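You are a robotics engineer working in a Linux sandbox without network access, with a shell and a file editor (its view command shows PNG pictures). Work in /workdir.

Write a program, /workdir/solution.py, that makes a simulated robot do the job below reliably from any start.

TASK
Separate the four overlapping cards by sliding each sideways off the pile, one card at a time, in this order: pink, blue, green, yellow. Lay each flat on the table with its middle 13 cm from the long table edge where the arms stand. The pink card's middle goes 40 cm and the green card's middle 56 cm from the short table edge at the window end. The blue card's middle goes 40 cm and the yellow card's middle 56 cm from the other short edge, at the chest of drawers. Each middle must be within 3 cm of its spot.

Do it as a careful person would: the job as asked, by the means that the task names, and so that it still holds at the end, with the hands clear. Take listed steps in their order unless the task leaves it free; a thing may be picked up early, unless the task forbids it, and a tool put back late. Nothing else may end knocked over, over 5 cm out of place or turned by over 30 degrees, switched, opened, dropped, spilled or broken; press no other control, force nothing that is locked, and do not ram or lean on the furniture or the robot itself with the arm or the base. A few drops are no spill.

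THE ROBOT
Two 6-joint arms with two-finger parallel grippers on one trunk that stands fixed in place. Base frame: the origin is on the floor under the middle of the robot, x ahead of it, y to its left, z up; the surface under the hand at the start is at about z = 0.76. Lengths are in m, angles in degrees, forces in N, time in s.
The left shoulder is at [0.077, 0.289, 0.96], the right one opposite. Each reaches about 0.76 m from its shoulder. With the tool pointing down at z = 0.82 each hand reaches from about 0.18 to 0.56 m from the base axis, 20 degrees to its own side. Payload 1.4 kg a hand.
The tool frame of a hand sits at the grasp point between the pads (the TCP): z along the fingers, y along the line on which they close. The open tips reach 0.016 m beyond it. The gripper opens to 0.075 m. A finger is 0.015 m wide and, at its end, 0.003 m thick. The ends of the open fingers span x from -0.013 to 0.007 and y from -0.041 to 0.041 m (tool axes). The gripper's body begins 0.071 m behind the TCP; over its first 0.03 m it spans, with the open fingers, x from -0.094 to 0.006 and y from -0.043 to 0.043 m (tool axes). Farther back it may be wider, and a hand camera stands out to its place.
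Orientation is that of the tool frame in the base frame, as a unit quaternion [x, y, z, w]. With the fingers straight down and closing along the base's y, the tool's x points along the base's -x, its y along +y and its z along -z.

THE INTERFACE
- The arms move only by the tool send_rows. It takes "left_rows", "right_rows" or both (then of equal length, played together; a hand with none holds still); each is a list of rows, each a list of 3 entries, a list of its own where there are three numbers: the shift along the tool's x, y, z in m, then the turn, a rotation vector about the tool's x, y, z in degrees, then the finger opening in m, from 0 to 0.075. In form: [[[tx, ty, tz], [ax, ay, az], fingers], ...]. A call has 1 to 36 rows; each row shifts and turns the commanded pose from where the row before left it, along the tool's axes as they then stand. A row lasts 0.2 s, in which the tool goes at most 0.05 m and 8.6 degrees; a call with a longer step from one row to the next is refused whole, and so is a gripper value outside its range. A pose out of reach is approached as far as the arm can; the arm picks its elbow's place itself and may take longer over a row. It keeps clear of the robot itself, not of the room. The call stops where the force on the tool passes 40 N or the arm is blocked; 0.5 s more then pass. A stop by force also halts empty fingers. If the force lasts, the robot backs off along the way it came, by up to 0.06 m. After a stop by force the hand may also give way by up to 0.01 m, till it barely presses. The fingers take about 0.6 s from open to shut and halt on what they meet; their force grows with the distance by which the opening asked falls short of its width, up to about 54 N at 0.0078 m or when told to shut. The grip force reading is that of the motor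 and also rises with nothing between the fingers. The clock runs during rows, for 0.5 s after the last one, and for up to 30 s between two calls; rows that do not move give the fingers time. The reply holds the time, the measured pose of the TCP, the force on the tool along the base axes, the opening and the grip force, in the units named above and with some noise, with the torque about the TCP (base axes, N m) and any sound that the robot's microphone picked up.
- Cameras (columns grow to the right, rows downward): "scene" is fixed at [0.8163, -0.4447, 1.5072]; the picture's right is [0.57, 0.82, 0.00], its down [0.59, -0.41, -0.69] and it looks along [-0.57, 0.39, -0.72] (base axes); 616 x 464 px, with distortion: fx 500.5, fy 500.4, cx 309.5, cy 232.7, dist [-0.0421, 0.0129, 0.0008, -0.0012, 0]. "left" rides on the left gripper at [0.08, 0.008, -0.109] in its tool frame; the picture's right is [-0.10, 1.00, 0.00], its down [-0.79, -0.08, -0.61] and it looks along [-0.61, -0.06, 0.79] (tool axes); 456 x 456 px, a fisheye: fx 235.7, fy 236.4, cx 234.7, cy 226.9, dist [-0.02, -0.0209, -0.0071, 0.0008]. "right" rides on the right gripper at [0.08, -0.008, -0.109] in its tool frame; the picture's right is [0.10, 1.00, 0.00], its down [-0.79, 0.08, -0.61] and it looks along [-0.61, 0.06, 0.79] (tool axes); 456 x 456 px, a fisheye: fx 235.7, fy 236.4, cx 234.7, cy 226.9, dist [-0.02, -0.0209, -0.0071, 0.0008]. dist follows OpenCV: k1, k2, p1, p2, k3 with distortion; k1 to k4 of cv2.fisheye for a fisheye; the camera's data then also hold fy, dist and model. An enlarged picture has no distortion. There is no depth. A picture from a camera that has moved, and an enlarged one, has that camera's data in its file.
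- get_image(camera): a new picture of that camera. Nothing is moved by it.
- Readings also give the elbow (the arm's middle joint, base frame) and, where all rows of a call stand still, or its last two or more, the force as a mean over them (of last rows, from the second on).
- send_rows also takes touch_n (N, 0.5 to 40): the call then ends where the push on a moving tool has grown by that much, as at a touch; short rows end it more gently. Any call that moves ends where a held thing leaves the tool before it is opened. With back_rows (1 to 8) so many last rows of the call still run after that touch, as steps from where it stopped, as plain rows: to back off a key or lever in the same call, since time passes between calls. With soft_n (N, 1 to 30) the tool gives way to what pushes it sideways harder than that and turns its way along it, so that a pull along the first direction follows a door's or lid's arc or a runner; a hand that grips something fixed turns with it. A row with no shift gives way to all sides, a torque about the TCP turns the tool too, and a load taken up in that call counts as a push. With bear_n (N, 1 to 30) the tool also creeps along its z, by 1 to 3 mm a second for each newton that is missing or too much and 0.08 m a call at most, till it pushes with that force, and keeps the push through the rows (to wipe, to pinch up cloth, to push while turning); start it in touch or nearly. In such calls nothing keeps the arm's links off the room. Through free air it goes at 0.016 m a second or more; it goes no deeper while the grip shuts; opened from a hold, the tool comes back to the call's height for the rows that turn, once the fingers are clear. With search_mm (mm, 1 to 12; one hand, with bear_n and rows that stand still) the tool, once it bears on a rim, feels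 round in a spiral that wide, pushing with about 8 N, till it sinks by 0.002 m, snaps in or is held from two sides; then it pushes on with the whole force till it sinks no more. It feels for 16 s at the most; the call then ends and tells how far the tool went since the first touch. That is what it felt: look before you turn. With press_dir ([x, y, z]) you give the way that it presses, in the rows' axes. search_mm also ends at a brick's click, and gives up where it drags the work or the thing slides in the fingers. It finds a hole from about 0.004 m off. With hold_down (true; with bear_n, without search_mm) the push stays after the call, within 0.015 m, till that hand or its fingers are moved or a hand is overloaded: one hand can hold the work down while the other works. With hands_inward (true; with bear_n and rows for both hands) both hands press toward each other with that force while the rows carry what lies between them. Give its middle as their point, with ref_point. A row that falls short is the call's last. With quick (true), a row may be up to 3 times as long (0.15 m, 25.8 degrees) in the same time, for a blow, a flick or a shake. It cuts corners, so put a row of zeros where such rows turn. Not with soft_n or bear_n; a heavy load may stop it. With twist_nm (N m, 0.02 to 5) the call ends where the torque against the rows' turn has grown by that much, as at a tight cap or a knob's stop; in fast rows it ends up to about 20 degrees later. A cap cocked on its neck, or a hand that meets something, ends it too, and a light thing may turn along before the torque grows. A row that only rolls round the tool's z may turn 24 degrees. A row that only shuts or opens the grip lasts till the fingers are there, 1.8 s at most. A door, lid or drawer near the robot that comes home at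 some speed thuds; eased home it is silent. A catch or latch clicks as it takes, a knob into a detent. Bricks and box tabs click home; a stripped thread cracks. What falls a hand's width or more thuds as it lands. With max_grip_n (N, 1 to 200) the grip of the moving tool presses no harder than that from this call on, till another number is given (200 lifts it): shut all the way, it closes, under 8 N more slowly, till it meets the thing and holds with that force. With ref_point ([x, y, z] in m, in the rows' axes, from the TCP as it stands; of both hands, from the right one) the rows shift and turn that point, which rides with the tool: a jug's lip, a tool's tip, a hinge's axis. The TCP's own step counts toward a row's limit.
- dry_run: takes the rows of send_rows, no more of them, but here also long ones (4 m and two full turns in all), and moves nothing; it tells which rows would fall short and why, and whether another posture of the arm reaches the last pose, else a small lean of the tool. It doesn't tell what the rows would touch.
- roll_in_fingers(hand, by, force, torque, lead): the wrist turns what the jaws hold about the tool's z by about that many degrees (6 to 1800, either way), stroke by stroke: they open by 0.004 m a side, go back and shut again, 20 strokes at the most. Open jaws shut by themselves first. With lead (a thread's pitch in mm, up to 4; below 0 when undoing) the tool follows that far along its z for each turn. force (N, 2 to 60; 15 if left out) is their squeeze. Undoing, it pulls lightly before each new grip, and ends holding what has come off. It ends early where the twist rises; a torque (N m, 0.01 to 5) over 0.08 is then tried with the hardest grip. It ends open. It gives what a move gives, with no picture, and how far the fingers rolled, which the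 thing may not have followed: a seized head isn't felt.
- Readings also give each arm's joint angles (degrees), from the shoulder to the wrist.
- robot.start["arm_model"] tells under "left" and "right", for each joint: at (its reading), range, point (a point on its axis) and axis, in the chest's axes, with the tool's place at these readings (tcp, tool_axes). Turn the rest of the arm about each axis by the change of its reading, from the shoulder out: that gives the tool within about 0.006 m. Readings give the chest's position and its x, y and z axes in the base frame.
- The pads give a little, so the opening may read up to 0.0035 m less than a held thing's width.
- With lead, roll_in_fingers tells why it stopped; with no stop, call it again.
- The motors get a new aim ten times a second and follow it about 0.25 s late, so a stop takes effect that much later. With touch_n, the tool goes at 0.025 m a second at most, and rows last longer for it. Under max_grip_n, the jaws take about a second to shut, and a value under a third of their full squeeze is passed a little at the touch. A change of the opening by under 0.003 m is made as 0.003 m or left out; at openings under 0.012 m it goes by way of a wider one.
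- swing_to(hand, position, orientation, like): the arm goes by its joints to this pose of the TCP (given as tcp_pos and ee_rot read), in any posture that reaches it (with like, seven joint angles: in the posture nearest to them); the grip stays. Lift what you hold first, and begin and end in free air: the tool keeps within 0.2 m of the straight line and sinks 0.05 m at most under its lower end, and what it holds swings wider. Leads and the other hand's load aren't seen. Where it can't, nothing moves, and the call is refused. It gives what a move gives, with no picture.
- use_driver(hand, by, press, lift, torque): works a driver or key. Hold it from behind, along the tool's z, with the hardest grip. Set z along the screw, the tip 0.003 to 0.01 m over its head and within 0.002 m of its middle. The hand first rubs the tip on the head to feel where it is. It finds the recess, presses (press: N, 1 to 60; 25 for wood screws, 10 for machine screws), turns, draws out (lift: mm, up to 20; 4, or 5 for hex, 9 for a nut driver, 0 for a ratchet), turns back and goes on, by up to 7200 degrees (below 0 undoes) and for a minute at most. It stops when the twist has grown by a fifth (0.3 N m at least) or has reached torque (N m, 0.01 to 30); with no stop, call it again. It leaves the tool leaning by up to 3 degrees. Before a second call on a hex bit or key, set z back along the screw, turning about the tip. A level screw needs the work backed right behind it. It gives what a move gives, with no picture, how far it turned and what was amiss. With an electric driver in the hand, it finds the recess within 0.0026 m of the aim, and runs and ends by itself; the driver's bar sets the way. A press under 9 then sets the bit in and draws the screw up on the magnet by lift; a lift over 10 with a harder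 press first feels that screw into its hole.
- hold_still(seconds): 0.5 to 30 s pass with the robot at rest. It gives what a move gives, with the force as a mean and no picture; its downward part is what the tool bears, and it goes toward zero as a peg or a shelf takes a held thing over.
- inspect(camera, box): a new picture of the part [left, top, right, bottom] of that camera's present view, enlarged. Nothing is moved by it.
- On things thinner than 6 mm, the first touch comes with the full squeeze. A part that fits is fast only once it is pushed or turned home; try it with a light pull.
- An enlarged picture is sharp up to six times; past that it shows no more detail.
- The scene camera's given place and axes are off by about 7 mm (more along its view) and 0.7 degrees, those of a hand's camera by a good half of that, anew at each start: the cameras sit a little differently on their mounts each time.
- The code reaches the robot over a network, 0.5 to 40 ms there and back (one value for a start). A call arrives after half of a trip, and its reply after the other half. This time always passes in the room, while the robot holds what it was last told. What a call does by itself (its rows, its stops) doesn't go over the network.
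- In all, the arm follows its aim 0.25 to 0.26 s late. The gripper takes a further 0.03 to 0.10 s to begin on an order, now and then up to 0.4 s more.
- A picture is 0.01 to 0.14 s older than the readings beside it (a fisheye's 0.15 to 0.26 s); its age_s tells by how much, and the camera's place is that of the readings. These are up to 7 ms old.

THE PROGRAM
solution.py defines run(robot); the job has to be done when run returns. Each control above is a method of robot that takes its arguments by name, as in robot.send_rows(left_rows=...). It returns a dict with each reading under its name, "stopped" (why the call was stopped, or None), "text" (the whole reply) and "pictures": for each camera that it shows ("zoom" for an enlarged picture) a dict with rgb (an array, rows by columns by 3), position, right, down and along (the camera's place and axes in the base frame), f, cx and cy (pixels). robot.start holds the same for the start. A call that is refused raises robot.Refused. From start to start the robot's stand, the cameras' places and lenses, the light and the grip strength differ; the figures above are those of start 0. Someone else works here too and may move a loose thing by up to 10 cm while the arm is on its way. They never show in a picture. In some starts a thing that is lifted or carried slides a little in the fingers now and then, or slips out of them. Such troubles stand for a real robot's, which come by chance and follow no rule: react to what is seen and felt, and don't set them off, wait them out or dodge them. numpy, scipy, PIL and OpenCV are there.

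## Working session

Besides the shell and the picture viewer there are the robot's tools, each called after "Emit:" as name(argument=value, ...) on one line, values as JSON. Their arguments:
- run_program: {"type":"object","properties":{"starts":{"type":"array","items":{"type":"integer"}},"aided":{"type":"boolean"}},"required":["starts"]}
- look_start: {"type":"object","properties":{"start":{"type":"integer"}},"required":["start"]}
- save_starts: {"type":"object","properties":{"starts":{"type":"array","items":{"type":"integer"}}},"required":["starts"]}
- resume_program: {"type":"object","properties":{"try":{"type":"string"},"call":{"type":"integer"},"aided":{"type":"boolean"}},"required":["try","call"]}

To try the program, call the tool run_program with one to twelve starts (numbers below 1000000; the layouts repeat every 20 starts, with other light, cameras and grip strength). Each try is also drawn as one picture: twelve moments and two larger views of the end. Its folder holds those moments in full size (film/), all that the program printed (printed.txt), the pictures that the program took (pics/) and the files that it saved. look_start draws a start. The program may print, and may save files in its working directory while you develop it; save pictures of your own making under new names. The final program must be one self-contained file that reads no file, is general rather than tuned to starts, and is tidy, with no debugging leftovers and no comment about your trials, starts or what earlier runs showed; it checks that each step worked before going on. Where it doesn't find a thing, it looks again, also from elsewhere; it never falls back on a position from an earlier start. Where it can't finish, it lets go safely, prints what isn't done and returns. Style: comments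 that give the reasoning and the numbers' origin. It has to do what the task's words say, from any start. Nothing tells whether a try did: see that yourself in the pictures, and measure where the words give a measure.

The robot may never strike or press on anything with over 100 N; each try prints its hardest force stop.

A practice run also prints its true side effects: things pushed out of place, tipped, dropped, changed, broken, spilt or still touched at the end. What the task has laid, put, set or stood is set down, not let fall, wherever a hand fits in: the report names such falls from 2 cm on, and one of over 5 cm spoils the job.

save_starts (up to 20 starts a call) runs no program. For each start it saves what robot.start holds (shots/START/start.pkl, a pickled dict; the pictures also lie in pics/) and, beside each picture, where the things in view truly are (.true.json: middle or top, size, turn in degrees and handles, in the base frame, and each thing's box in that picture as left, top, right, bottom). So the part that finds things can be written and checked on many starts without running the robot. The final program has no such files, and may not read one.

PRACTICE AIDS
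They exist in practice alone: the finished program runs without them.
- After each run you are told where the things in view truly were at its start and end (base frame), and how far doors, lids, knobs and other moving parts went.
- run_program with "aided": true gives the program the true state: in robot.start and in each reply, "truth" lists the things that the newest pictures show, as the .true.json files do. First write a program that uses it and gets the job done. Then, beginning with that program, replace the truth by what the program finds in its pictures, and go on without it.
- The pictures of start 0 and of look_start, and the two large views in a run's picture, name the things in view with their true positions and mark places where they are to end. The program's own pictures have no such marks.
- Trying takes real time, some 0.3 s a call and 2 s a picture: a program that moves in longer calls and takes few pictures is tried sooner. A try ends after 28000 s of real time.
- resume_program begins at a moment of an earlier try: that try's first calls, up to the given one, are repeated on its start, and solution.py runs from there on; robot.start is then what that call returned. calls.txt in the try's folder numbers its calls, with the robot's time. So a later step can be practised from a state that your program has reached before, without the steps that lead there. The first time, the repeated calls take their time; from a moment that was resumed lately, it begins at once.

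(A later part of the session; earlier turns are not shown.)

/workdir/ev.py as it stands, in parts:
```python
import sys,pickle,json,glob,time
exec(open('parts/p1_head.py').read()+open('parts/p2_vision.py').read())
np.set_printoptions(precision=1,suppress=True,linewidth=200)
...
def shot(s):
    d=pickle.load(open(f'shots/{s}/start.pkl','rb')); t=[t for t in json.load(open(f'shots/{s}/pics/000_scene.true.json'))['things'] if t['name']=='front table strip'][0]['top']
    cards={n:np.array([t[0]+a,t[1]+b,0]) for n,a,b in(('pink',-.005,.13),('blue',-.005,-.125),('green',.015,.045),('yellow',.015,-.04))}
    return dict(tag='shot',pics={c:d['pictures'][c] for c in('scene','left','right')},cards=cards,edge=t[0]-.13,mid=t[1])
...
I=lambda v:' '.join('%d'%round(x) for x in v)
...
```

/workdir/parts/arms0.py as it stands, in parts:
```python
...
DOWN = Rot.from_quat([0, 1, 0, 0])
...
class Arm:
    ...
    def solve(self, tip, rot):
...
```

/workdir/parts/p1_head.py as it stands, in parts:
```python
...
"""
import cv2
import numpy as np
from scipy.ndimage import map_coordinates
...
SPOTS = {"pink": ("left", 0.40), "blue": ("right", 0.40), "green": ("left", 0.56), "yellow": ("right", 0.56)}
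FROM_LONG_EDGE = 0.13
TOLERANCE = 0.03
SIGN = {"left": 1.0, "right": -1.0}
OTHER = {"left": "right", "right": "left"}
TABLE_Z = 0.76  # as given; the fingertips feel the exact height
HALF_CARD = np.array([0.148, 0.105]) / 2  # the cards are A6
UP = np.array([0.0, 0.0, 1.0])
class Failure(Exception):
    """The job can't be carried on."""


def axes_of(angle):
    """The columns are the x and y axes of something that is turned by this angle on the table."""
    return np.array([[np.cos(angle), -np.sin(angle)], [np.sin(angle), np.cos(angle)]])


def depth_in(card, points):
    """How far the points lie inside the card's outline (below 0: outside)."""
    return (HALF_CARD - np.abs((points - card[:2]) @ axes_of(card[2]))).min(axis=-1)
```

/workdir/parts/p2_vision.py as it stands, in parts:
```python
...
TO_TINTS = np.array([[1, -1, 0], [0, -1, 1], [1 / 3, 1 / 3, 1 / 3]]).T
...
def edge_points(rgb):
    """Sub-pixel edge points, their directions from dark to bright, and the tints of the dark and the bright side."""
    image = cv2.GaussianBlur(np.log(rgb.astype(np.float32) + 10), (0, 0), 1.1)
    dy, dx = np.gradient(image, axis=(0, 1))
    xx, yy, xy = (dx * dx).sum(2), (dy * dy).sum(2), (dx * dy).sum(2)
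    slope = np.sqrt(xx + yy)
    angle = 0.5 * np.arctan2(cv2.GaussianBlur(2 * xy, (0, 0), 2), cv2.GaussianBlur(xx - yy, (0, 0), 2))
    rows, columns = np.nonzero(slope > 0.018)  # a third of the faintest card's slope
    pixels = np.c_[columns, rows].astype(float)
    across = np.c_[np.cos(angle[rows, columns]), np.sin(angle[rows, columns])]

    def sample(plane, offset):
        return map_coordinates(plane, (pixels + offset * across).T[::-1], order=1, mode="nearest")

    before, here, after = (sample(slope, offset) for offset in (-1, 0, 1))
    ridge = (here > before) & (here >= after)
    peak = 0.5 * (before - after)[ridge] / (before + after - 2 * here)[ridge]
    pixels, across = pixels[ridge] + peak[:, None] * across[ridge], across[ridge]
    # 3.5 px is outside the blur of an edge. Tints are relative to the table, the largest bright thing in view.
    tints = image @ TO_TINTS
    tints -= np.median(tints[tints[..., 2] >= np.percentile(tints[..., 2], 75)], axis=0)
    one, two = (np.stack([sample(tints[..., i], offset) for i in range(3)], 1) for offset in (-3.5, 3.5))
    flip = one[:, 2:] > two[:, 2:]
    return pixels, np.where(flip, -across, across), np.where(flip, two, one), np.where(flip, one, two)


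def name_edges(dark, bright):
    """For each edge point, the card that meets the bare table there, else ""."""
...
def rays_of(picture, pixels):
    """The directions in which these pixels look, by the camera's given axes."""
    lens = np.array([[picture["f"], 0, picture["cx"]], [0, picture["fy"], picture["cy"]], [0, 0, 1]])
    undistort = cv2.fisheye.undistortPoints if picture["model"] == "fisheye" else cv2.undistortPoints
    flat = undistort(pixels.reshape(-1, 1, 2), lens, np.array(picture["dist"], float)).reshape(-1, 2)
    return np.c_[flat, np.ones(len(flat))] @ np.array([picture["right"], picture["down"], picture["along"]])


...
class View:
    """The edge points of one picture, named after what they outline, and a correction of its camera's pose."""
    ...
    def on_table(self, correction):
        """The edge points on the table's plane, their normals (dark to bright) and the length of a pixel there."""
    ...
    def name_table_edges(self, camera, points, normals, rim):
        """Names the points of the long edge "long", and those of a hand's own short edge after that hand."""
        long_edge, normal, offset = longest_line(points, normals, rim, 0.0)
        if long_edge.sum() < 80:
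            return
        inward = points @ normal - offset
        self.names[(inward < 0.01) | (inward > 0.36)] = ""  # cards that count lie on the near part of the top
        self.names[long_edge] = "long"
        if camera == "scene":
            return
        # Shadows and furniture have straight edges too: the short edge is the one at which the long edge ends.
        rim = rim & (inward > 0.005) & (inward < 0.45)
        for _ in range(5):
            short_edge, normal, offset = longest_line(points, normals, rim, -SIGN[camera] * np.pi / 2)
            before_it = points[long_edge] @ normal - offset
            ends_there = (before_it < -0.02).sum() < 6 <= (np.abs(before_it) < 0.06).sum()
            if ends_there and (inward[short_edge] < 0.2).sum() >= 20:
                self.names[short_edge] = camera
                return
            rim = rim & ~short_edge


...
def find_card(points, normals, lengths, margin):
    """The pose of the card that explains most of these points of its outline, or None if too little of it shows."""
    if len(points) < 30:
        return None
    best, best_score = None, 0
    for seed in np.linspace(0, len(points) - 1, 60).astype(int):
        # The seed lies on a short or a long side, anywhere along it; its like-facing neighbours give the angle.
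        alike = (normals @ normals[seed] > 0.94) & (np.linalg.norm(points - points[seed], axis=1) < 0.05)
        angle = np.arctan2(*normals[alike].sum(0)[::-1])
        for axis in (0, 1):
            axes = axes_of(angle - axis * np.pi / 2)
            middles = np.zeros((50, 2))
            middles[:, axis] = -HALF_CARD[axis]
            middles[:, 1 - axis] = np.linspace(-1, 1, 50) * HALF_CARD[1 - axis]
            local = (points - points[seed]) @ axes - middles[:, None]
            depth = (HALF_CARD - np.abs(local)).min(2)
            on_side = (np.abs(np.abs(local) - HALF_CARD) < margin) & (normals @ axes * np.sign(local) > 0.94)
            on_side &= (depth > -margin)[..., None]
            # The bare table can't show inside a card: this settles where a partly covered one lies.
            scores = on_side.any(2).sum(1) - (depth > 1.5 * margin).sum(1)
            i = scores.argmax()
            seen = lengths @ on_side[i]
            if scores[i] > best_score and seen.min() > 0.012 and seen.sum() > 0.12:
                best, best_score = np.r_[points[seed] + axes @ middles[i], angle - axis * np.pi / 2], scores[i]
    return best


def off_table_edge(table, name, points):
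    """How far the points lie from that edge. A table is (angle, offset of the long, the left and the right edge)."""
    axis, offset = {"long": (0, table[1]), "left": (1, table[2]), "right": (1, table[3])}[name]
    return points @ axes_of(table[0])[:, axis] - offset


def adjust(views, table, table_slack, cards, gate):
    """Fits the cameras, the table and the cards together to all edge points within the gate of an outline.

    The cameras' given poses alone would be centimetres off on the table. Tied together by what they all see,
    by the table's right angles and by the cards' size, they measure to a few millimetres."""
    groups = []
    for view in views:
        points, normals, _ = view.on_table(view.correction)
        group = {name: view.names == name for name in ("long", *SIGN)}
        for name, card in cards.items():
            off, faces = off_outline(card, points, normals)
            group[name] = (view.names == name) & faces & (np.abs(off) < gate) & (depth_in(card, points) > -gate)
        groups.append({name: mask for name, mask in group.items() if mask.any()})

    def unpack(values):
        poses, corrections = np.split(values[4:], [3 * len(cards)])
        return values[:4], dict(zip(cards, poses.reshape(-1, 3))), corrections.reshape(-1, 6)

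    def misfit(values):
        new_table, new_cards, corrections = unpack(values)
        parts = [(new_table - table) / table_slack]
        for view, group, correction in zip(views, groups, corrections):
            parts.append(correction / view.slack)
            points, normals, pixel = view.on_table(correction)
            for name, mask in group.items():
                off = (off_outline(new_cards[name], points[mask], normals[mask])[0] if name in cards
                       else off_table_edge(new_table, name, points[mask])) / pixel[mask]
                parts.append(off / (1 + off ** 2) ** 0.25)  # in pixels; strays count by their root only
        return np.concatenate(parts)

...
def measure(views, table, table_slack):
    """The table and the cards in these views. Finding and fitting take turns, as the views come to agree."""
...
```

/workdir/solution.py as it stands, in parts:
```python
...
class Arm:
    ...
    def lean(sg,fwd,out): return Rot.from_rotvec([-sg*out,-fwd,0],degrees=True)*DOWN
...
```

View /workdir/v/a.png

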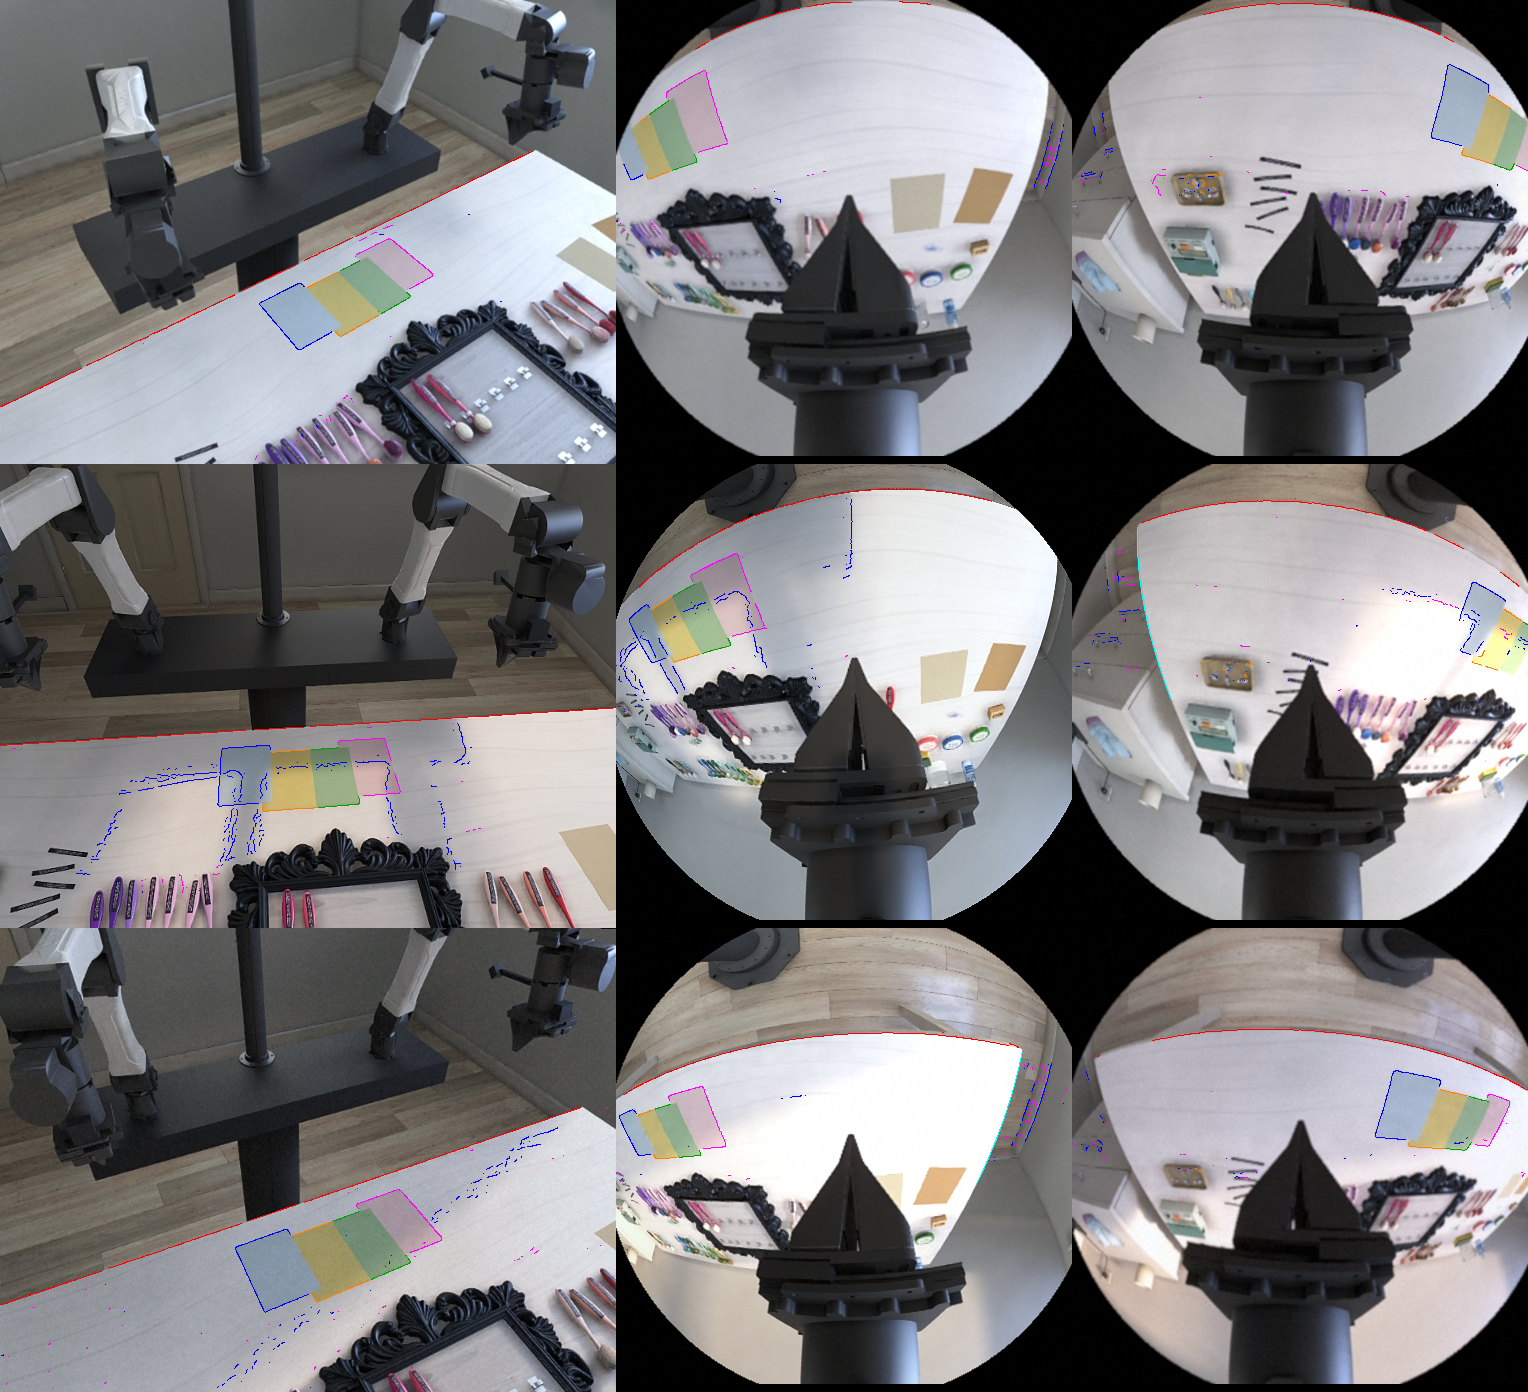

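```bash
cd /workdir && sed -n '/^def run/,$p' solution.py; cut -c1-230 runs/008_start8/printed.txt | head -40
```

```text
def run(robot):
    a=Arm(robot,'left'); b=Arm(robot,'right')
    def lean(sg,fwd,out): return Rot.from_rotvec([-sg*out,-fwd,0],degrees=True)*DOWN
    b.move([0.38,-0.4,0.9],lean(-1,10,0),0.2)
    edge=[t for t in robot.start["truth"] if t["name"] == "front table strip"][0]["top"][0]-0.13
    def card():
        t=max([t for t in a.reply['truth'] if t['name']=='blank card' and t['centre'][0]<edge+0.3],key=lambda t:t['centre'][1]); return np.array(t['centre'][:2]+[t['yaw']/1000])
    mm=lambda v:(1000*v).round().astype(int)
    N=4.5
    for way in [(0,0.08),(0,0.17),(-0.03,0),(0.03,0),(0,-0.03),(0,0.012),(-0.012,0),(0.012,0),(-0.01,-0.01),(0,-0.12),(-0.03,0),(0.03,0)]:
        way=np.array([*way,0]); R=lean(1,12,5); c0=card()
        p=np.r_[c0[:2],0.76]
        a.move(p+0.045*UP,R,0.15)
        a.move(*a.loaded(p,R,-N*UP,-UP),0.03,('press',))
        t0=a.measured()[0]; F0=a.reply['left_contact_force']
        h=way/np.linalg.norm(way); push=N*(MU*h-UP)
        n=int(np.ceil(np.linalg.norm(way)*1.12/0.008))
        path=[a.loaded(t0+way*1.12*i/n,R,push,h) for i in range(n+1)]
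        a.follow(a.line_to(*path[0],0.04)+path[1:],('slide',h))
        t1=a.measured()[0]; c1=card(); F1=a.reply['left_contact_force']; e=(a.measured()[1]*R.inv()).as_rotvec(degrees=True).round(1)
        a.move(t1,R,0.05); a.move(t1+0.05*UP,R,0.06,('up',))
        print(mm(way[:2]),'t0',mm(t0-p),F0[2],'tiperr',mm(t1-t0-way*1.12),e,F1,'card',mm(c1-c0),'after',mm(card()-c0))
    pickle.dump((a.model,a.log),open('log.pkl','wb'))
    print('\n'*3+' '*2000)
[ 0 80] t0 [-9  5  2] 11.2 tiperr [ 1 -1  0] [-0.6 -0.5  0.2] [1.8, -2.9, 4.1] card [ 0 77 -1] after [ 0 78 -1]
[  0 170] t0 [-12   5   1] 12.3 tiperr [1 1 0] [-0.4  0.2  0.3] [-3.1, -2.8, 6.2] card [  2 167   0] after [  2 167   0]
[-30   0] t0 [-10  -1   0] 12.2 tiperr [14  2  1] [ 0.1 -3.2  0.3] [5.1, 0.4, 7.2] card [-15   0  -1] after [-19   0  -1]
[30  0] t0 [-11  -1   0] 13.2 tiperr [-15  -1   0] [-0.4  3.5  0. ] [-5.4, -0.4, 8.0] card [17  0  0] after [17  0  0]
[  0 -30] t0 [-11   0   0] 14.1 tiperr [1 8 1] [ 1.7 -0.1 -0.3] [-0.3, 4.9, 7.7] card [  1 -21   0] after [  1 -23   0]
[ 0 12] t0 [-9 -1  0] 12.3 tiperr [ 0 -1  1] [-0.6  0.9 -0.1] [0.1, -2.8, 7.5] card [0 9 0] after [ 0 10  0]
[-12   0] t0 [-9 -1  0] 12.4 tiperr [11  2  1] [ 0.1 -2.6 -0.1] [5.7, -0.4, 5.5] card [0 0 0] after [0 0 0]
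[12  0] t0 [-10  -3  -1] 12.8 tiperr [-9 -1  1] [-0.1  2.5 -0.2] [-6.1, 1.1, 8.2] card [ 3 -1  0] after [ 3 -1  0]
[-10 -10] t0 [-9 -2  0] 11.9 tiperr [7 2 1] [ 1.1 -1.6 -0.3] [4.0, 3.3, 7.0] card [-3 -6  0] after [-2 -7  0]
[   0 -120] t0 [-10  -2   0] 12.6 tiperr [5 0 2] [ 0.6 -0.8 -0.5] [-1.9, 4.1, 7.7] card [   5 -118   -2] after [   5 -118   -2]
[-30   0] t0 [-10   2   0] 13.2 tiperr [16 -4  2] [-0.7 -3.7 -0.4] [4.1, 0.4, 7.1] card [-14  -3   0] after [-18  -2   0]
[30  0] t0 [-9  1  0] 12.3 tiperr [-13   0   0] [ 0.2  3.6 -0.3] [-6.2, 0.5, 8.7] card [19 -2  0] after [19 -2  0]



                                                                                                                                                                                                                                      
```

```bash
cd /workdir && cat > ik.py <<'E'
exec(open('parts/arms0.py').read())
class R: start=pickle.load(open('shots/0/start.pkl','rb'))
a=Arm(R,'left')
for z,lean in((0.97,8),(0.96,4),(0.95,2),(0.98,10)):
  print('z',z,'lean',lean)
  for x in(0.22,0.25,0.3,0.35,0.41):
    print(x,[np.degrees(a.solve(np.array([x,y,z]),Rot.from_euler('y',-lean,degrees=True)*DOWN)[0])[[1,3]].round().tolist() for y in(0.3,0.4,0.5,0.6)])
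E
python3 ik.py; grep -h "joint angles" -r runs/007_start7/printed.txt | head -3; head -12 runs/007_start7/printed.txt | cut -c1-300
```

```text
z 0.97 lean 8
0.22 [[-23.0, 74.0], [-17.0, 73.0], [-3.0, 72.0], [16.0, 76.0]]
0.25 [[-16.0, 72.0], [-11.0, 71.0], [2.0, 72.0], [19.0, 76.0]]
0.3 [[-5.0, 70.0], [-1.0, 70.0], [10.0, 72.0], [27.0, 79.0]]
0.35 [[5.0, 70.0], [9.0, 71.0], [19.0, 74.0], [36.0, 84.0]]
0.41 [[19.0, 73.0], [22.0, 74.0], [33.0, 80.0], [59.0, 101.0]]
z 0.96 lean 4
0.22 [[-19.0, 74.0], [-13.0, 73.0], [0.0, 72.0], [18.0, 76.0]]
0.25 [[-12.0, 72.0], [-7.0, 72.0], [5.0, 72.0], [22.0, 77.0]]
0.3 [[-1.0, 71.0], [3.0, 71.0], [13.0, 73.0], [30.0, 80.0]]
0.35 [[9.0, 72.0], [13.0, 73.0], [23.0, 76.0], [40.0, 86.0]]
0.41 [[23.0, 76.0], [26.0, 77.0], [37.0, 83.0], [61.0, 102.0]]
z 0.95 lean 2
0.22 [[-17.0, 73.0], [-12.0, 72.0], [2.0, 71.0], [19.0, 75.0]]
0.25 [[-10.0, 71.0], [-6.0, 71.0], [6.0, 71.0], [23.0, 76.0]]
0.3 [[1.0, 70.0], [5.0, 71.0], [15.0, 73.0], [31.0, 80.0]]
0.35 [[11.0, 72.0], [15.0, 73.0], [24.0, 76.0], [41.0, 86.0]]
0.41 [[25.0, 76.0], [28.0, 78.0], [39.0, 84.0], [62.0, 102.0]]
z 0.98 lean 10
0.22 [[-25.0, 75.0], [-18.0, 74.0], [-4.0, 74.0], [15.0, 77.0]]
0.25 [[-18.0, 73.0], [-13.0, 72.0], [1.0, 73.0], [18.0, 77.0]]
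0.3 [[-7.0, 70.0], [-3.0, 71.0], [9.0, 73.0], [26.0, 79.0]]
0.35 [[4.0, 70.0], [7.0, 71.0], [18.0, 74.0], [35.0, 84.0]]
0.41 [[17.0, 73.0], [21.0, 74.0], [31.0, 80.0], [57.0, 101.0]]
left_joint angles: [-7.5, 29.9, 0.0, 56.9, 84.9, 88.5, -7.4]
right_joint angles: [-19.7, 35.2, 0.0, 49.9, 82.9, 87.7, -19.2]
left_joint angles: [-4.6, 32.1, 0.0, 59.4, 81.6, 88.9, -4.7]
start p 0.490 0.080 0 | b 0.490 -0.175 0 | g 0.510 -0.005 0 | y 0.510 -0.090 0 |
!! time: 3.5
left_tcp_pos: [0.4409, 0.3516, 1.0185]
left_ee_rot: [0.0, 0.997, -0.003, 0.074]
left_contact_force: [-8.9, -0.6, -4.5]
left_ft_torque: [-0.05, -0.07, -0.04]
left_grip_width: 0.0
left_grasp_force: 41.2
left_joint angles: [-7.5, 29.9, 0.0, 56.9, 84.9, 88.5, -7.4]
left_elbow: [0.2101, 0.3199, 1.1891]
right_tcp_pos: [0.4531, -0.449, 1.0127]
right_ee_rot: [0.002, 0.994, -0.016, 0.105]
```

```bash
cd /workdir; grep -h -i "short by\|reach" runs/007_start7/printed.txt | head -4 | cut -c1-400; ls runs/007_start7 | head; head -5 runs/007_start7/calls.txt | cut -c1-200
```

```text
right hand out of reach, approached as far as the arm can: row 3 (row 3: joint 4 at its end (1 is at the shoulder); short by 0.008 m and 0.0 degrees)
right hand out of reach, approached as far as the arm can: row 11 (row 11: joint 4 at its end (1 is at the shoulder); short by 0.011 m and 1.0 degrees)
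right hand out of reach, approached as far as the arm can: row 2 (row 2: joint 4 at its end (1 is at the shoulder); short by 0.01 m and 1.0 degrees)
right hand out of reach, approached as far as the arm can: row 12 (row 12: joint 4 at its end (1 is at the shoulder); short by 0.024 m and 1.0 degrees)
calls.txt
film
film.png
log.pkl
pics
printed.txt
solution.py
1 2.3 s send_rows
2 2.4 s get_image
3 2.4 s get_image
4 2.4 s get_image
5 3.5 s send_rows
```

```bash
cd /workdir && cat > sharp.py <<'E'
from ev import *
import ev
src=open('parts/p2_vision.py').read()
def sharp(rgb):
    pixels,across,dark,bright=edge_points(rgb)
    image = cv2.GaussianBlur(np.log(rgb.astype(np.float32) + 10), (0, 0), 1.1)@TO_TINTS
    S=lambda o:np.stack([map_coordinates(image[...,i],(pixels+o*across).T[::-1],order=1,mode='nearest') for i in range(3)],1)
    st=bright-dark; n=S(1.5)-S(-1.5)
    return pixels,name_edges(dark,bright),(n*st).sum(1)/((st*st).sum(1)+1e-9)
for s in range(20):
    e=shot(s); views=[View(c,p,np.zeros(6)) for c,p in e['pics'].items()]
    table,cards=measure(views,np.array([0,.3,.8,-.8]),1.0)
    line='%d '%s
    off=cards['pink']-e['cards']['pink']; off[2]=0
    for (c,p),v in zip(e['pics'].items(),views):
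        px,names,r=sharp(p['rgb']); v.rays=np.stack([rays_of(p,px+o) for o in((0,0),(1,0),(0,1))]); pts=v.on_table(v.correction)[0]
        good=np.zeros(len(px),bool)
        for n in SPOTS: good|=(names==n)&(np.abs(depth_in(e['cards'][n]+off,pts))<0.003)
        bad=(names!='')&~good&(pts[:,0]>e['edge'])&(pts[:,0]<e['edge']+.3)&(np.abs(pts[:,1])<.6)
        P=lambda m:I(100*np.percentile(r[m],[10,50,90])) if m.any() else '-'
        line+='| %s good %d: %s bad %d: %s '%(c[0],good.sum(),P(good),bad.sum(),P(bad))
    print(line)
E
python3 sharp.py
```

```text
0 | s good 584: 67 74 78 bad 86: 1 36 86 | l good 537: 67 73 79 bad 121: 11 70 103 | r good 619: 67 71 75 bad 84: 56 85 120 
1 | s good 502: 67 73 77 bad 25: -81 45 123 | l good 537: 64 69 73 bad 75: 46 81 215 | r good 537: 66 71 75 bad 8: 29 43 87 
2 | s good 482: 66 71 76 bad 37: 27 57 85 | l good 604: 64 68 72 bad 32: 8 44 62 | r good 525: 65 70 74 bad 13: 35 48 72 
3 | s good 555: 69 74 79 bad 70: -16 73 84 | l good 449: 67 71 75 bad 11: 29 46 54 | r good 610: 64 69 74 bad 78: -72 68 126 
4 | s good 469: 69 74 78 bad 20: 19 63 94 | l good 211: 67 73 77 bad 24: -126 55 262 | r good 534: 65 70 75 bad 29: 68 83 120 
5 | s good 438: 68 74 78 bad 90: 74 76 79 | l good 104: 66 72 78 bad 85: -18 68 73 | r good 280: 66 70 74 bad 51: 67 70 71 
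6 | s good 470: 67 73 78 bad 1017: 44 48 56 | l good 486: 66 71 76 bad 753: 44 48 53 | r good 529: 64 67 72 bad 1335: 44 49 57 
7 | s good 461: 67 72 79 bad 487: 53 70 85 | l good 228: 67 72 77 bad 67: 33 69 147 | r good 371: 61 65 69 bad 140: 55 65 70 
8 | s good 529: 68 74 79 bad 124: 39 76 99 | l good 573: 63 66 69 bad 15: 31 207 293 | r good 475: 67 73 79 bad 64: 30 73 111 
9 | s good 532: 67 72 77 bad 37: 49 68 75 | l good 496: 66 70 74 bad 6: -68 46 49 | r good 535: 65 71 77 bad 86: 33 70 105 
10 | s good 507: 66 71 78 bad 309: 38 56 84 | l good 596: 68 73 79 bad 302: 44 57 67 | r good 742: 63 66 71 bad 114: 22 62 87 
11 | s good 501: 67 72 76 bad 772: 46 51 69 | l good 431: 64 68 74 bad 237: 44 52 65 | r good 568: 68 74 79 bad 502: 47 56 101 
12 | s good 489: 68 74 79 bad 47: 37 62 99 | l good 477: 67 71 75 bad 14: -108 260 350 | r good 515: 66 71 74 bad 6: 107 381 778 
13 | s good 419: 68 73 78 bad 204: 49 68 91 | l good 231: 67 71 81 bad 264: 41 53 83 | r good 343: 67 72 82 bad 227: 32 55 78 
14 | s good 583: 69 75 79 bad 92: -10 66 81 | l good 668: 66 72 79 bad 130: 17 62 115 | r good 500: 63 66 69 bad 81: 65 70 75 
15 | s good 485: 67 71 75 bad 38: -22 72 81 | l good 251: 68 72 77 bad 16: 62 99 160 | r good 400: 65 70 74 bad 10: 48 81 116 
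16 | s good 509: 68 74 78 bad 8: 20 25 49 | l good 246: 68 73 76 bad 34: -46 56 113 | r good 324: 67 73 77 bad 4: 16 51 70 
17 | s good 437: 67 73 78 bad 34: 13 44 76 | l good 638: 64 69 73 bad 22: 39 62 94 | r good 563: 69 75 79 bad 169: 49 78 106 
18 | s good 461: 69 75 79 bad 30: 8 51 86 | l good 249: 67 71 77 bad 27: -46 34 210 | r good 498: 65 70 75 bad 33: -2 53 299 
19 | s good 585: 67 73 77 bad 156: 56 82 94 | l good 240: 67 71 76 bad 30: -42 72 191 | r good 469: 67 72 77 bad 7: 32 34 454 
```

```bash
cd /workdir && python3 - <<'E'
s=open('parts/p2_vision.py').read()
def rep(a,b):
    global s
    assert s.count(a)==1,a
    s=s.replace(a,b)
rep('''    """Sub-pixel edge points, their directions from dark to bright, and the tints of the dark and the bright side."""''',
    '''    """The points of sharp edges, their directions from dark to bright, and the tints of the dark and the bright side."""''')
rep('''    one, two = (np.stack([sample(tints[..., i], offset) for i in range(3)], 1) for offset in (-3.5, 3.5))
    flip = one[:, 2:] > two[:, 2:]
''','''    one, near_one, near_two, two = (np.stack([sample(tints[..., i], offset) for i in range(3)], 1)
                                    for offset in (-3.5, -1.5, 1.5, 3.5))
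    # A thing's outline makes 0.6 to 0.8 of its step in the middle 3 px, a shadow's soft border about 0.5.
    share = ((near_two - near_one) * (two - one)).sum(1) / (((two - one) ** 2).sum(1) + 1e-9)
    sharp = (share > 0.57) & (share < 0.9)
    pixels, across, one, two = pixels[sharp], across[sharp], one[sharp], two[sharp]
    flip = one[:, 2:] > two[:, 2:]
''')
rep('''        # Shadows and furniture have straight edges too: the short edge is the one at which the long edge ends.
''','''        # Shadows and furniture have straight edges too: the short edge is the one at which the long edge ends
        # (the corner itself may be lost at the picture's rim or against a table leg).
''')
rep("(np.abs(before_it) < 0.06).sum()","(np.abs(before_it) < 0.2).sum()")
rep('''            seen = lengths @ on_side[i]
            if scores[i] > best_score and seen.min() > 0.012 and seen.sum() > 0.12:
''','''            seen = np.sort(lengths @ np.hstack([on_side[i] & (local[i] > 0), on_side[i] & (local[i] < 0)]))
            if scores[i] > best_score and seen[-2] > 0.03 and seen.sum() > 0.11:  # one straight edge is no card
''')
rep('''        group = {name: view.names == name for name in ("long", *SIGN)}
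''','''        group = {name: (view.names == name) & (np.abs(off_table_edge(table, name, points)) < gate + 3 * table_slack)
                 for name in ("long", *SIGN)}
''')
rep('''        parts = [(new_table - table) / table_slack]
''','''        parts = [(new_table - table) / table_slack] + [(new_cards[name] - cards[name]) / 0.1 for name in cards]
''')
open('parts/p2_vision.py','w').write(s)
E
python3 ev.py 'runs/007*/log.pkl' | cut -c1-110
cat > parts/p3_arms.py <<'E'


# ---------------------------------------------------------------- the arms

DOWN = Rot.from_quat([0, 1, 0, 0])  # fingers straight down, the hand's camera looking ahead and down
TIP = np.array([0.0, 0.0, 0.016])  # the fingertips in the tool frame
WRIST = np.array([-0.044, 0.0, -0.257])  # from the fingertips to the wrist's pitch axis, by the arm's model
JOINTS = [0, 1, 3, 4, 5, 6]  # the third of the model's seven joints is fixed

# The joints act as springs with dry friction. Both are fitted to how far the tool trails its command.
STIFFNESS = np.array([80.0, 80.0, 80.0, 10.0, 10.0, 10.0])  # N m a radian
FRICTION = np.array([0.5, 1.3, 1.3, 0.15, 0.1, 0.05])  # N m
DRAG = 0.6  # the force that it takes to slide a card, for each newton that presses on it

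HOVER_Z = TABLE_Z + 0.045  # clear of the cards, though the tool may hang a centimetre low
FAST, SLOW = 0.18, 0.04  # m a second: in free air, and near the table
ROW_TIME, ROW_TURN, ROWS_A_CALL = 0.2, 5.0, 36  # a row may turn by 8.6 degrees


def leaning(lean):
    """The tool's orientation with the fingers leaning from the vertical by these degrees along x and y."""
    return Rot.from_rotvec([lean[1], -lean[0], 0], degrees=True) * DOWN


class Arm:
    """One arm with its fingers shut. A pose is the place of the fingertips and the orientation of the tool."""

    def __init__(self, robot, side):
        self.robot, self.side = robot, side
        self.model = robot.start["arm_model"][side]
        self.chest = np.array(robot.start["chest position"])
        self.base = (self.chest + self.model["point"][0])[:2]
        self.read(robot.start)
        self.aim = self.tip, self.rot  # rows go on from the commanded pose, which no reading gives

    def read(self, reply):
        self.rot = Rot.from_quat(reply[self.side + "_ee_rot"])
        self.tip = np.array(reply[self.side + "_tcp_pos"]) + self.rot.apply(TIP)

    def forward(self, turns):
        """The pose, and its rates by each joint, with the joints turned this far from the model's readings."""
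        rot = Rot.from_matrix(np.transpose(self.model["tool_axes"]))
        points = np.vstack([np.array(self.model["point"])[JOINTS], self.model["tcp"] + rot.apply(TIP)]) + self.chest
        axes = np.array(self.model["axis"])[JOINTS]
        for i, turn in enumerate(turns):
            spin = Rot.from_rotvec(axes[i] * turn)
            points[i:] = spin.apply(points[i:] - points[i]) + points[i]
            axes[i:] = spin.apply(axes[i:])
            rot = spin * rot
        return points[-1], rot, np.hstack([np.cross(axes, points[-1] - points[:-1]), axes]).T

    def jacobian_at(self, tip, rot):
        """The pose's rates by each joint at this pose, found by damped Newton steps."""
        turns = np.zeros(6)
        for _ in range(30):
            at, turned, jacobian = self.forward(turns)
            error = np.r_[tip - at, (rot * turned.inv()).as_rotvec()]
            if np.linalg.norm(error) < 1e-3:
                break
            turns += np.linalg.solve(jacobian.T @ jacobian + 1e-3 * np.eye(6), jacobian.T @ error).clip(-0.3, 0.3)
        return jacobian

    def lead(self, tip, rot, push, heading):
        """The command at which the soft arm is in this pose, pushing with this force and moving along the heading.

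        A command that just lay under the table would tilt the wrist and jam the fingers when they are pulled."""
        jacobian = self.jacobian_at(tip, rot)
        rates = np.linalg.solve(jacobian, np.r_[heading, 0, 0, 0])
        ahead = jacobian @ ((jacobian[:3].T @ push + FRICTION * np.tanh(rates / 0.3)) / STIFFNESS)
        return tip + ahead[:3], Rot.from_rotvec(ahead[3:]) * rot

    def posture(self, places, sideways):
        """One orientation for all these places on the table, the hand leaning to its own side by so many degrees."""
        far = max(places, key=lambda place: np.linalg.norm(place - self.base)) - self.base
        for extra in range(0, 31, 2):
            # Leaning outward gains reach; with the wrist 0.48 m from the arm's base the elbow is still well bent.
            rot = leaning(np.array([10.0, -SIGN[self.side] * sideways]) + extra * far / np.linalg.norm(far))
            if max(np.linalg.norm(place + rot.apply(WRIST)[:2] - self.base) for place in places) < 0.48:
                break
        return rot

    def look_out(self, place):
        """The pose for a wide view near this place: as high and as far out as the wrist's pitch allows."""
        across = np.clip(place[1] - self.base[1], -0.3, 0.3)
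        ahead = np.clip(place[0] - self.base[0], 0.16, np.sqrt(0.39 ** 2 - across ** 2))
        return np.r_[self.base + (ahead, across), TABLE_Z + 0.2], leaning((4, 0))

    def line_to(self, tip, rot, speed):
        """The poses, one a row, from the present command to this one."""
        first_tip, first_rot = self.aim
        spin = (rot * first_rot.inv()).as_rotvec(degrees=True)
        count = 1 + int(max(np.linalg.norm(tip - first_tip) / (speed * ROW_TIME), np.linalg.norm(spin) / ROW_TURN))
        return [(first_tip + part * (tip - first_tip), Rot.from_rotvec(part * spin, degrees=True) * first_rot)
                for part in np.arange(1, count + 1) / count]

    def row_to(self, tip, rot):
        last_tip, last_rot = self.aim
        self.aim = tip, rot
        shift = last_rot.inv().apply(tip - rot.apply(TIP) - last_tip + last_rot.apply(TIP))
        return [shift.tolist(), (last_rot.inv() * rot).as_rotvec(degrees=True).tolist(), 0.0]

    def move(self, tip, rot, speed):
        follow(self.robot, {self: self.line_to(tip, rot, speed)})

    def press(self, place, rot, force):
        """Sets the fingertips down lightly, then loads them. They bear once the load no longer sinks them."""
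        self.move(*self.lead(np.r_[place, TABLE_Z], rot, -0.5 * UP, -UP), SLOW)
        for _ in range(3):
            height = self.tip[2]
            self.move(*self.lead(self.tip, rot, -force * UP, -UP), SLOW)
            if height - self.tip[2] < 0.002 and abs(self.tip[2] - TABLE_Z) < 0.02:
                return
        raise Hindered(f"the {self.side} fingertips don't bear on the table's top")

    def drag(self, way, rot, force):
        """Draws the pressing fingertips along the way, and once more by as much as they fall short."""
        length = np.linalg.norm(way)
        first, heading = self.tip, np.r_[way, 0] / length
        push = force * (DRAG * heading - UP)
        steps = np.linspace(0, length, 2 + int(length / (SLOW * ROW_TIME)))
        poses = [self.lead(first + step * heading, rot, push, heading) for step in steps]
        follow(self.robot, {self: self.line_to(*poses[0], SLOW) + poses[1:]})
        short = length - (self.tip - first) @ heading
        if short > 0.003:
            self.move(*self.lead(first + (length + min(short, 0.02)) * heading, rot, push, heading), SLOW)

    def let_go(self):
        """Unloads the joints where they stand, so that the fingers don't flick the card, and rises."""
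        if self.tip[2] < HOVER_Z - 0.015:
            self.move(self.tip, self.rot, SLOW)
            self.move(np.r_[self.tip[:2], HOVER_Z + 0.01], self.rot, 2 * SLOW)


def follow(robot, paths):
    """Takes the arms together through their lists of poses, and gives them two rows to settle."""
    count = max(map(len, paths.values())) + 2
    rows = {arm: [arm.row_to(*pose) for pose in poses + poses[-1:] * (count - len(poses))]
            for arm, poses in paths.items()}
    for first in range(0, count, ROWS_A_CALL):
        reply = robot.send_rows(**{arm.side + "_rows": rows[arm][first:first + ROWS_A_CALL] for arm in paths})
        for arm in paths:
            arm.read(reply)
        if reply["stopped"] or "out of reach" in reply["text"]:
            for arm in paths:
                arm.aim = arm.tip, arm.rot
            raise Hindered(reply["stopped"] or "a pose is out of reach")
E
cat > parts/p4_job.py <<'E'


# ---------------------------------------------------------------- laying the cards out

NEAR, NEAR_ENOUGH = 0.010, 0.020  # aimed at, and accepted: this leaves 10 mm of the tolerance for the measuring
PRESS, HARDEST_PRESS, HOLD = 4.5, 9.0, 2.0  # on the card that is slid, if it slips, and on its neighbour
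CREEP = 1.12  # the fingertips creep over a card by about an eighth of its way
# A look follows as soon as a card is off the pile (they overlap by 2 cm), and before it gets to its spot.
STROKE_OFF_PILE, LONGEST_STROKE = 0.07, 0.2
MOST_STROKES = 30  # three a card will do where nothing goes wrong

# Where a hand looks from, in turn, till the things are found: shifts ahead and toward its own end of the table.
LOOK_SHIFTS = np.array([(0, 0), (0, 0.08), (0.06, -0.1), (-0.04, -0.18), (0.1, 0.04), (0.03, -0.05)])
KNOWN_TABLE_SLACK = 0.004  # m and rad: how well the first survey measures the table


def on_table(table, side, from_long_edge, from_short_edge):
    """The place that lies so far from the long edge and from the short edge at this side."""
    short_edge = table[2] if side == "left" else table[3]
    return axes_of(table[0]) @ (table[1] + from_long_edge, short_edge - SIGN[side] * from_short_edge)


def points_on(card):
    """A grid of 3 mm over the card."""
    grid = np.stack(np.meshgrid(np.linspace(-1, 1, 51), np.linspace(-1, 1, 37)), -1).reshape(-1, 2)
    return (grid * HALF_CARD) @ axes_of(card[2]).T + card[:2]


def place_to_press(card, others, way):
    """Near the card's middle, so that it doesn't turn, but 4 cm from its outline and from other cards if it can."""
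    points = points_on(card)
    room = np.min([depth_in(card, points)] + [-depth_in(other, points) for other in others], axis=0)
    best = card[:2] - (CREEP - 1) * way / 2  # from here the fingertips creep across the middle
    return points[np.argmax(np.minimum(room, 0.04) - 0.2 * np.linalg.norm(points - best, axis=1))]


def place_to_hold(card, others):
    """Where to hold down the neighbour that overlaps the card most, well away from the card; None if it lies free."""
    overlaps = [(depth_in(other, points_on(card)) > -0.003).sum() for other in others]
    if not any(overlaps):
        return None
    neighbour = others[np.argmax(overlaps)]
    points = points_on(neighbour)
    points = points[depth_in(neighbour, points) > 0.023]  # the fingertips may land a centimetre off
    return points[np.argmax(-depth_in(card, points) - 0.2 * np.linalg.norm(points - neighbour[:2], axis=1))]


class Job:
    """What is known of the table, the cards and the cameras, and the steps that lay the cards out."""

    def __init__(self, robot):
        self.robot = robot
        self.arms = {side: Arm(robot, side) for side in SIGN}
        self.corrections = {camera: np.zeros(6) for camera in ("scene", *SIGN)}
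        self.table = None
        self.cards, self.ways = {}, {}  # by the last look: each card's pose and its way to its spot

    def view(self, camera):
        return View(camera, self.robot.get_image(camera=camera)["pictures"][camera], self.corrections[camera])

    def views_from_above(self, table, shift):
        """Raises each hand to where its camera sees its corner of the table and the cards, and takes all pictures."""
        paths = {}
        for side, arm in self.arms.items():
            place = arm.base + (0.19, SIGN[side] * 0.15) if table is None else on_table(table, side, 0.05, 0.35)
            paths[arm] = arm.line_to(*arm.look_out(place + shift * (1, SIGN[side])), FAST)
        follow(self.robot, paths)
        return {camera: self.view(camera) for camera in self.corrections}

    def survey(self):
        """Finds the table's long edge and both ends. Two looks from different places have to agree on them."""
        last = None
        for shift in np.vstack([LOOK_SHIFTS[:1], LOOK_SHIFTS]):
            views = self.views_from_above(last, shift)
            if all(side in views[side].names for side in SIGN):
                table, _ = measure(views.values(), np.zeros(4), table_slack=10.0)  # nothing is known of it yet
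                if last is not None and np.abs(table - last).max() < 0.02:
                    self.table = table
                    self.corrections = {camera: view.correction for camera, view in views.items()}
                    return
                last = table
        raise Failure("the table's edges weren't found")

    def look(self):
        """Measures all four cards, and their ways to their spots, against the table's edges in the same pictures."""
        self.ways = {}
        for shift in LOOK_SHIFTS:
            views = self.views_from_above(self.table, shift)
            table, self.cards = measure(views.values(), self.table, KNOWN_TABLE_SLACK)
            self.ways = {name: on_table(table, side, FROM_LONG_EDGE, distance) - self.cards[name][:2]
                         for name, (side, distance) in SPOTS.items() if name in self.cards}
            if len(self.cards) == len(SPOTS):
                return
        raise Failure("not all cards were found")

    def cards_were_moved(self, side):
        """Whether a card is seen more than 2 cm from where it lay when the hand set out."""
        _, cards = measure([self.view("scene"), self.view(side)], self.table, KNOWN_TABLE_SLACK)
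        return any(np.linalg.norm(card[:2] - self.cards[name][:2]) > 0.02 for name, card in cards.items())

    def stroke(self, name, force, check):
        """Slides the card toward its spot. Returns how far it should have gone, or 0 if it wasn't touched."""
        side = SPOTS[name][0]
        mover, holder = self.arms[side], self.arms[OTHER[side]]
        card, others = self.cards[name], [self.cards[other] for other in SPOTS if other != name]
        hold = place_to_hold(card, others)
        length = min(np.linalg.norm(self.ways[name]), LONGEST_STROKE if hold is None else STROKE_OFF_PILE)
        way = self.ways[name] * length / np.linalg.norm(self.ways[name])
        place = place_to_press(card, others, way)
        # Leaning apart by 5 and 18 degrees, the hands clear each other with their fingertips 9 cm apart.
        rot = mover.posture([place, place + CREEP * way], sideways=5)
        presses = [(mover, place, rot, force)]
        if hold is not None and SIGN[side] * (place - hold)[1] > 0.09:
            presses.insert(0, (holder, hold, holder.posture([hold], sideways=18), HOLD))
        try:
            follow(self.robot, {arm: arm.line_to(np.r_[at, HOVER_Z], lean, FAST) for arm, at, lean, _ in presses})
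            if check and self.cards_were_moved(side):
                return 0.0
            for arm, *how in presses:
                arm.press(*how)
            mover.drag(CREEP * way, rot, force)
            return length
        except Hindered as why:
            print(f"A stroke on the {name} card was broken off: {why}")
            return 0.0
        finally:
            mover.let_go()
            holder.let_go()

    def lay_out(self):
        """Works on the first card in the task's order that isn't at its spot, till none is left."""
        limits, forces = dict.fromkeys(SPOTS, NEAR), dict.fromkeys(SPOTS, PRESS)
        check = True
        self.look()
        for _ in range(MOST_STROKES):
            for name in SPOTS:
                miss = np.linalg.norm(self.ways[name])
                if miss > limits[name]:
                    break
                limits[name] = NEAR_ENOUGH  # a card that is laid is only touched again if it has been moved
            else:
                return
            length = self.stroke(name, forces[name], check)
            check = length > 0  # a doubtful close-up mustn't hold up the work twice running
            self.look()
            if length and miss < NEAR_ENOUGH:
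                limits[name] = NEAR_ENOUGH  # the soft arm does no better than with one small correction
            elif length and miss - np.linalg.norm(self.ways[name]) < length / 2:
                forces[name] = min(1.4 * forces[name], HARDEST_PRESS)  # the card slipped under the fingers

    def report(self):
        for name in SPOTS:
            if name not in self.ways:
                print(f"Not done: where the {name} card lies isn't known.")
                continue
            miss = np.linalg.norm(self.ways[name])
            print(f"{'Done' if miss < TOLERANCE else 'Not done'}: the {name} card is {100 * miss:.1f} cm from its spot.")


def run(robot):
    job = Job(robot)
    try:
        job.survey()
        job.lay_out()
    except (Failure, robot.Refused) as why:
        print(f"The job was given up: {why}")
        for arm in job.arms.values():
            with suppress(Failure, robot.Refused):
                arm.let_go()
    job.report()
E
python3 - <<'E'
s=open('/workdir/parts/p1_head.py').read()
s=s.replace('import cv2\n','from contextlib import suppress\n\nimport cv2\n')
s=s.replace('''    """The job can't be carried on."""
''','''    """The job can't be carried on."""


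class Hindered(Failure):
    """An arm didn't get where it was sent."""
''')
open('/workdir/parts/p1_head.py','w').write(s)
E
cat > parts/dev.py <<'E'


# ---- development only: logging against the truth
import pickle, time as _time
_run = run
def run(robot):
    mm = lambda v: " ".join("%d" % round(1000 * x) for x in np.ravel(v))
    st = dict(reply=robot.start, pics={}, prev=None); log = []
    strip = [t for t in robot.start["truth"] if t["name"] == "front table strip"][0]["top"]
    edge, mid = strip[0] - 0.13, strip[1]
    def truth():
        c = sorted([t for t in st["reply"]["truth"] if t["name"] == "blank card" and t["centre"][0] < edge + 0.3], key=lambda t: t["centre"][1])
        if len(c) == 4:
            st["prev"] = {n: np.array([*t["centre"][:2], np.radians(t["yaw"] + 90)]) for n, t in zip(("blue", "yellow", "green", "pink"), c)}
        else: print("   (truth has", len(c), ")")
        return st["prev"]
    class R:
        start, Refused = robot.start, robot.Refused
        def send_rows(self, **k):
            st["reply"] = robot.send_rows(**k); return st["reply"]
        def get_image(self, camera):
            st["reply"] = r = robot.get_image(camera=camera); st["pics"][camera] = r["pictures"][camera]; return r
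    g = globals(); _measure, _press, _drag = measure, Arm.press, Arm.drag
    def measure2(views, table, table_slack):
        t = _time.process_time(); first = [v.correction for v in views]
        tb, cards = _measure(views, table, table_slack); tr = truth()
        tag = "hover" if len(views) < 3 else "first" if table_slack > 1 else "look"
        log.append(dict(tag=tag, pics=st["pics"], cards=tr, edge=edge, mid=mid, table=table, slack=table_slack, first=first)); st["pics"] = {}
        rel = {n: (off_table_edge(tb, "long", c[:2]) - (tr[n][0] - edge), off_table_edge(tb, SPOTS[n][0], c[:2]) - (tr[n][1] - mid - SIGN[SPOTS[n][0]] * .78)) for n, c in cards.items()}
        print(tag, "%.1fs" % (_time.process_time() - t), "len", mm(tb[2] - tb[3]), "rel", "|".join(n[0] + " " + mm(v) for n, v in rel.items()), " abs", "|".join(mm((c - tr[n])[:2]) for n, c in cards.items()))
        return tb, cards
    def press2(self, place, rot, force):
        _press(self, place, rot, force)
        print("  press", self.side, mm(self.tip - np.r_[place, TABLE_Z]), "F", st["reply"][self.side + "_contact_force"])
    def drag2(self, way, rot, force):
        a, t0 = truth(), self.tip; _drag(self, way, rot, force); b = truth()
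        print("  drag", mm(way / CREEP), "tiperr", mm(self.tip - t0 - np.r_[way, 0]), "F", st["reply"][self.side + "_contact_force"], "cards", "|".join(n[0] + " " + mm((b[n] - a[n])[:2]) + " %d°" % np.degrees(b[n][2]) for n in SPOTS if np.abs(b[n] - a[n])[:2].max() > 0.0015))
    g["measure"], Arm.press, Arm.drag = measure2, press2, drag2
    try:
        _run(R())
    finally:
        g["measure"], Arm.press, Arm.drag = _measure, _press, _drag
        pickle.dump(log, open("log.pkl", "wb"))
    tr = truth()
    print("\n" + " " * 2500)
    print("TRUE ERR", "|".join(n[0] + " " + mm(tr[n][:2] - (edge + 0.13, mid + SIGN[s] * (0.78 - d))) for n, (s, d) in SPOTS.items()))
E
cat > mk.sh <<'E'
cd /workdir; cat parts/p1_head.py parts/p2_vision.py parts/p3_arms.py parts/p4_job.py $1 > solution.py; python3 -c "import solution"; awk 'length>120{print FILENAME": "FNR}' parts/p?_*.py
E
sh mk.sh parts/dev.py
```

```text
007_start1 first 4.9s len 1481 rel ['0 79', '0 1', '0 79', '0 1'] abs -6 -2 3 -6 -3[0.6 0.2 0.1]|-5 3 5[-1.5  
007_start1 look 5.3s len 1559 rel ['0 4', '-1 2', '-1 4', '-1 3'] abs -7 0 1 -5 -1[ 0.7 -0.1  0.3]|-2 4 3[-2.7
007_start1 look 7.8s len 1563 rel ['0 0', '0 -1', '0 0', '0 0'] abs -8 3 1 -6 1[ 0.8 -0.1  0.3]|-2 5 6[-2.6  2
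007_start2 first 4.5s len 1600 rel ['0 -24', '0 16', '0 -24', '0 18'] abs 1 -4 0 4 -4[ 0.1 -0.1 -0.2]|1 -1 -5[
007_start2 look 5.3s len 1563 rel ['0 2', '-1 4', '-1 2', '-1 5'] abs -2 -1 -5 2 0[ 0.4 -0.5 -0. ]|0 4 -6[-1.4
007_start2 look 5.7s len 1567 rel ['0 -1', '-1 6', '-1 -1', '-1 6'] abs -3 -2 -4 3 -2[ 0.3 -0.4 -0.1]|1 2 -4[-
007_start6 first 4.9s len 1527 rel ['-1 26', '-1 -7', '-1 26', '-1 16'] abs -1 -3 -3 5 1[ 0.6  0.6 -0.5]|0 1 -
007_start6 look 5.1s len 1558 rel ['-1 6', '-1 4', '-1 5', '-1 26'] abs 0 -3 -4 4 4[ 0.6  0.5 -0.4]|1 2 -4[-0.
007_start6 look 5.8s len 1559 rel ['1 1', '-1 2', '-1 3', '-1 24'] abs 0 -4 -3 5 1[ 0.6  0.6 -0.4]|1 1 -2[-0.2
007_start7 first 5.9s len 1530 rel ['0 1', '-1 -28', '-1 1', '-1 -28'] abs 3 -5 -9 4 -10[0.4 0.4 0.2]|6 -8 0[0
007_start7 look 6.6s len 1557 rel ['-1 3', '-1 -1', '-1 3', '-1 0'] abs 4 -3 -12 3 -4[ 0.5 -0.1  0.2]|5 -6 -2[
007_start7 look 8.8s len 1563 rel ['0 1', '-1 1', '-1 1', '0 2'] abs 5 -1 -10 2 -7[0.6 0.2 0.1]|4 -6 0[1.2 2.5
parts/p2_vision.py: 17
parts/p4_job.py: 157
```

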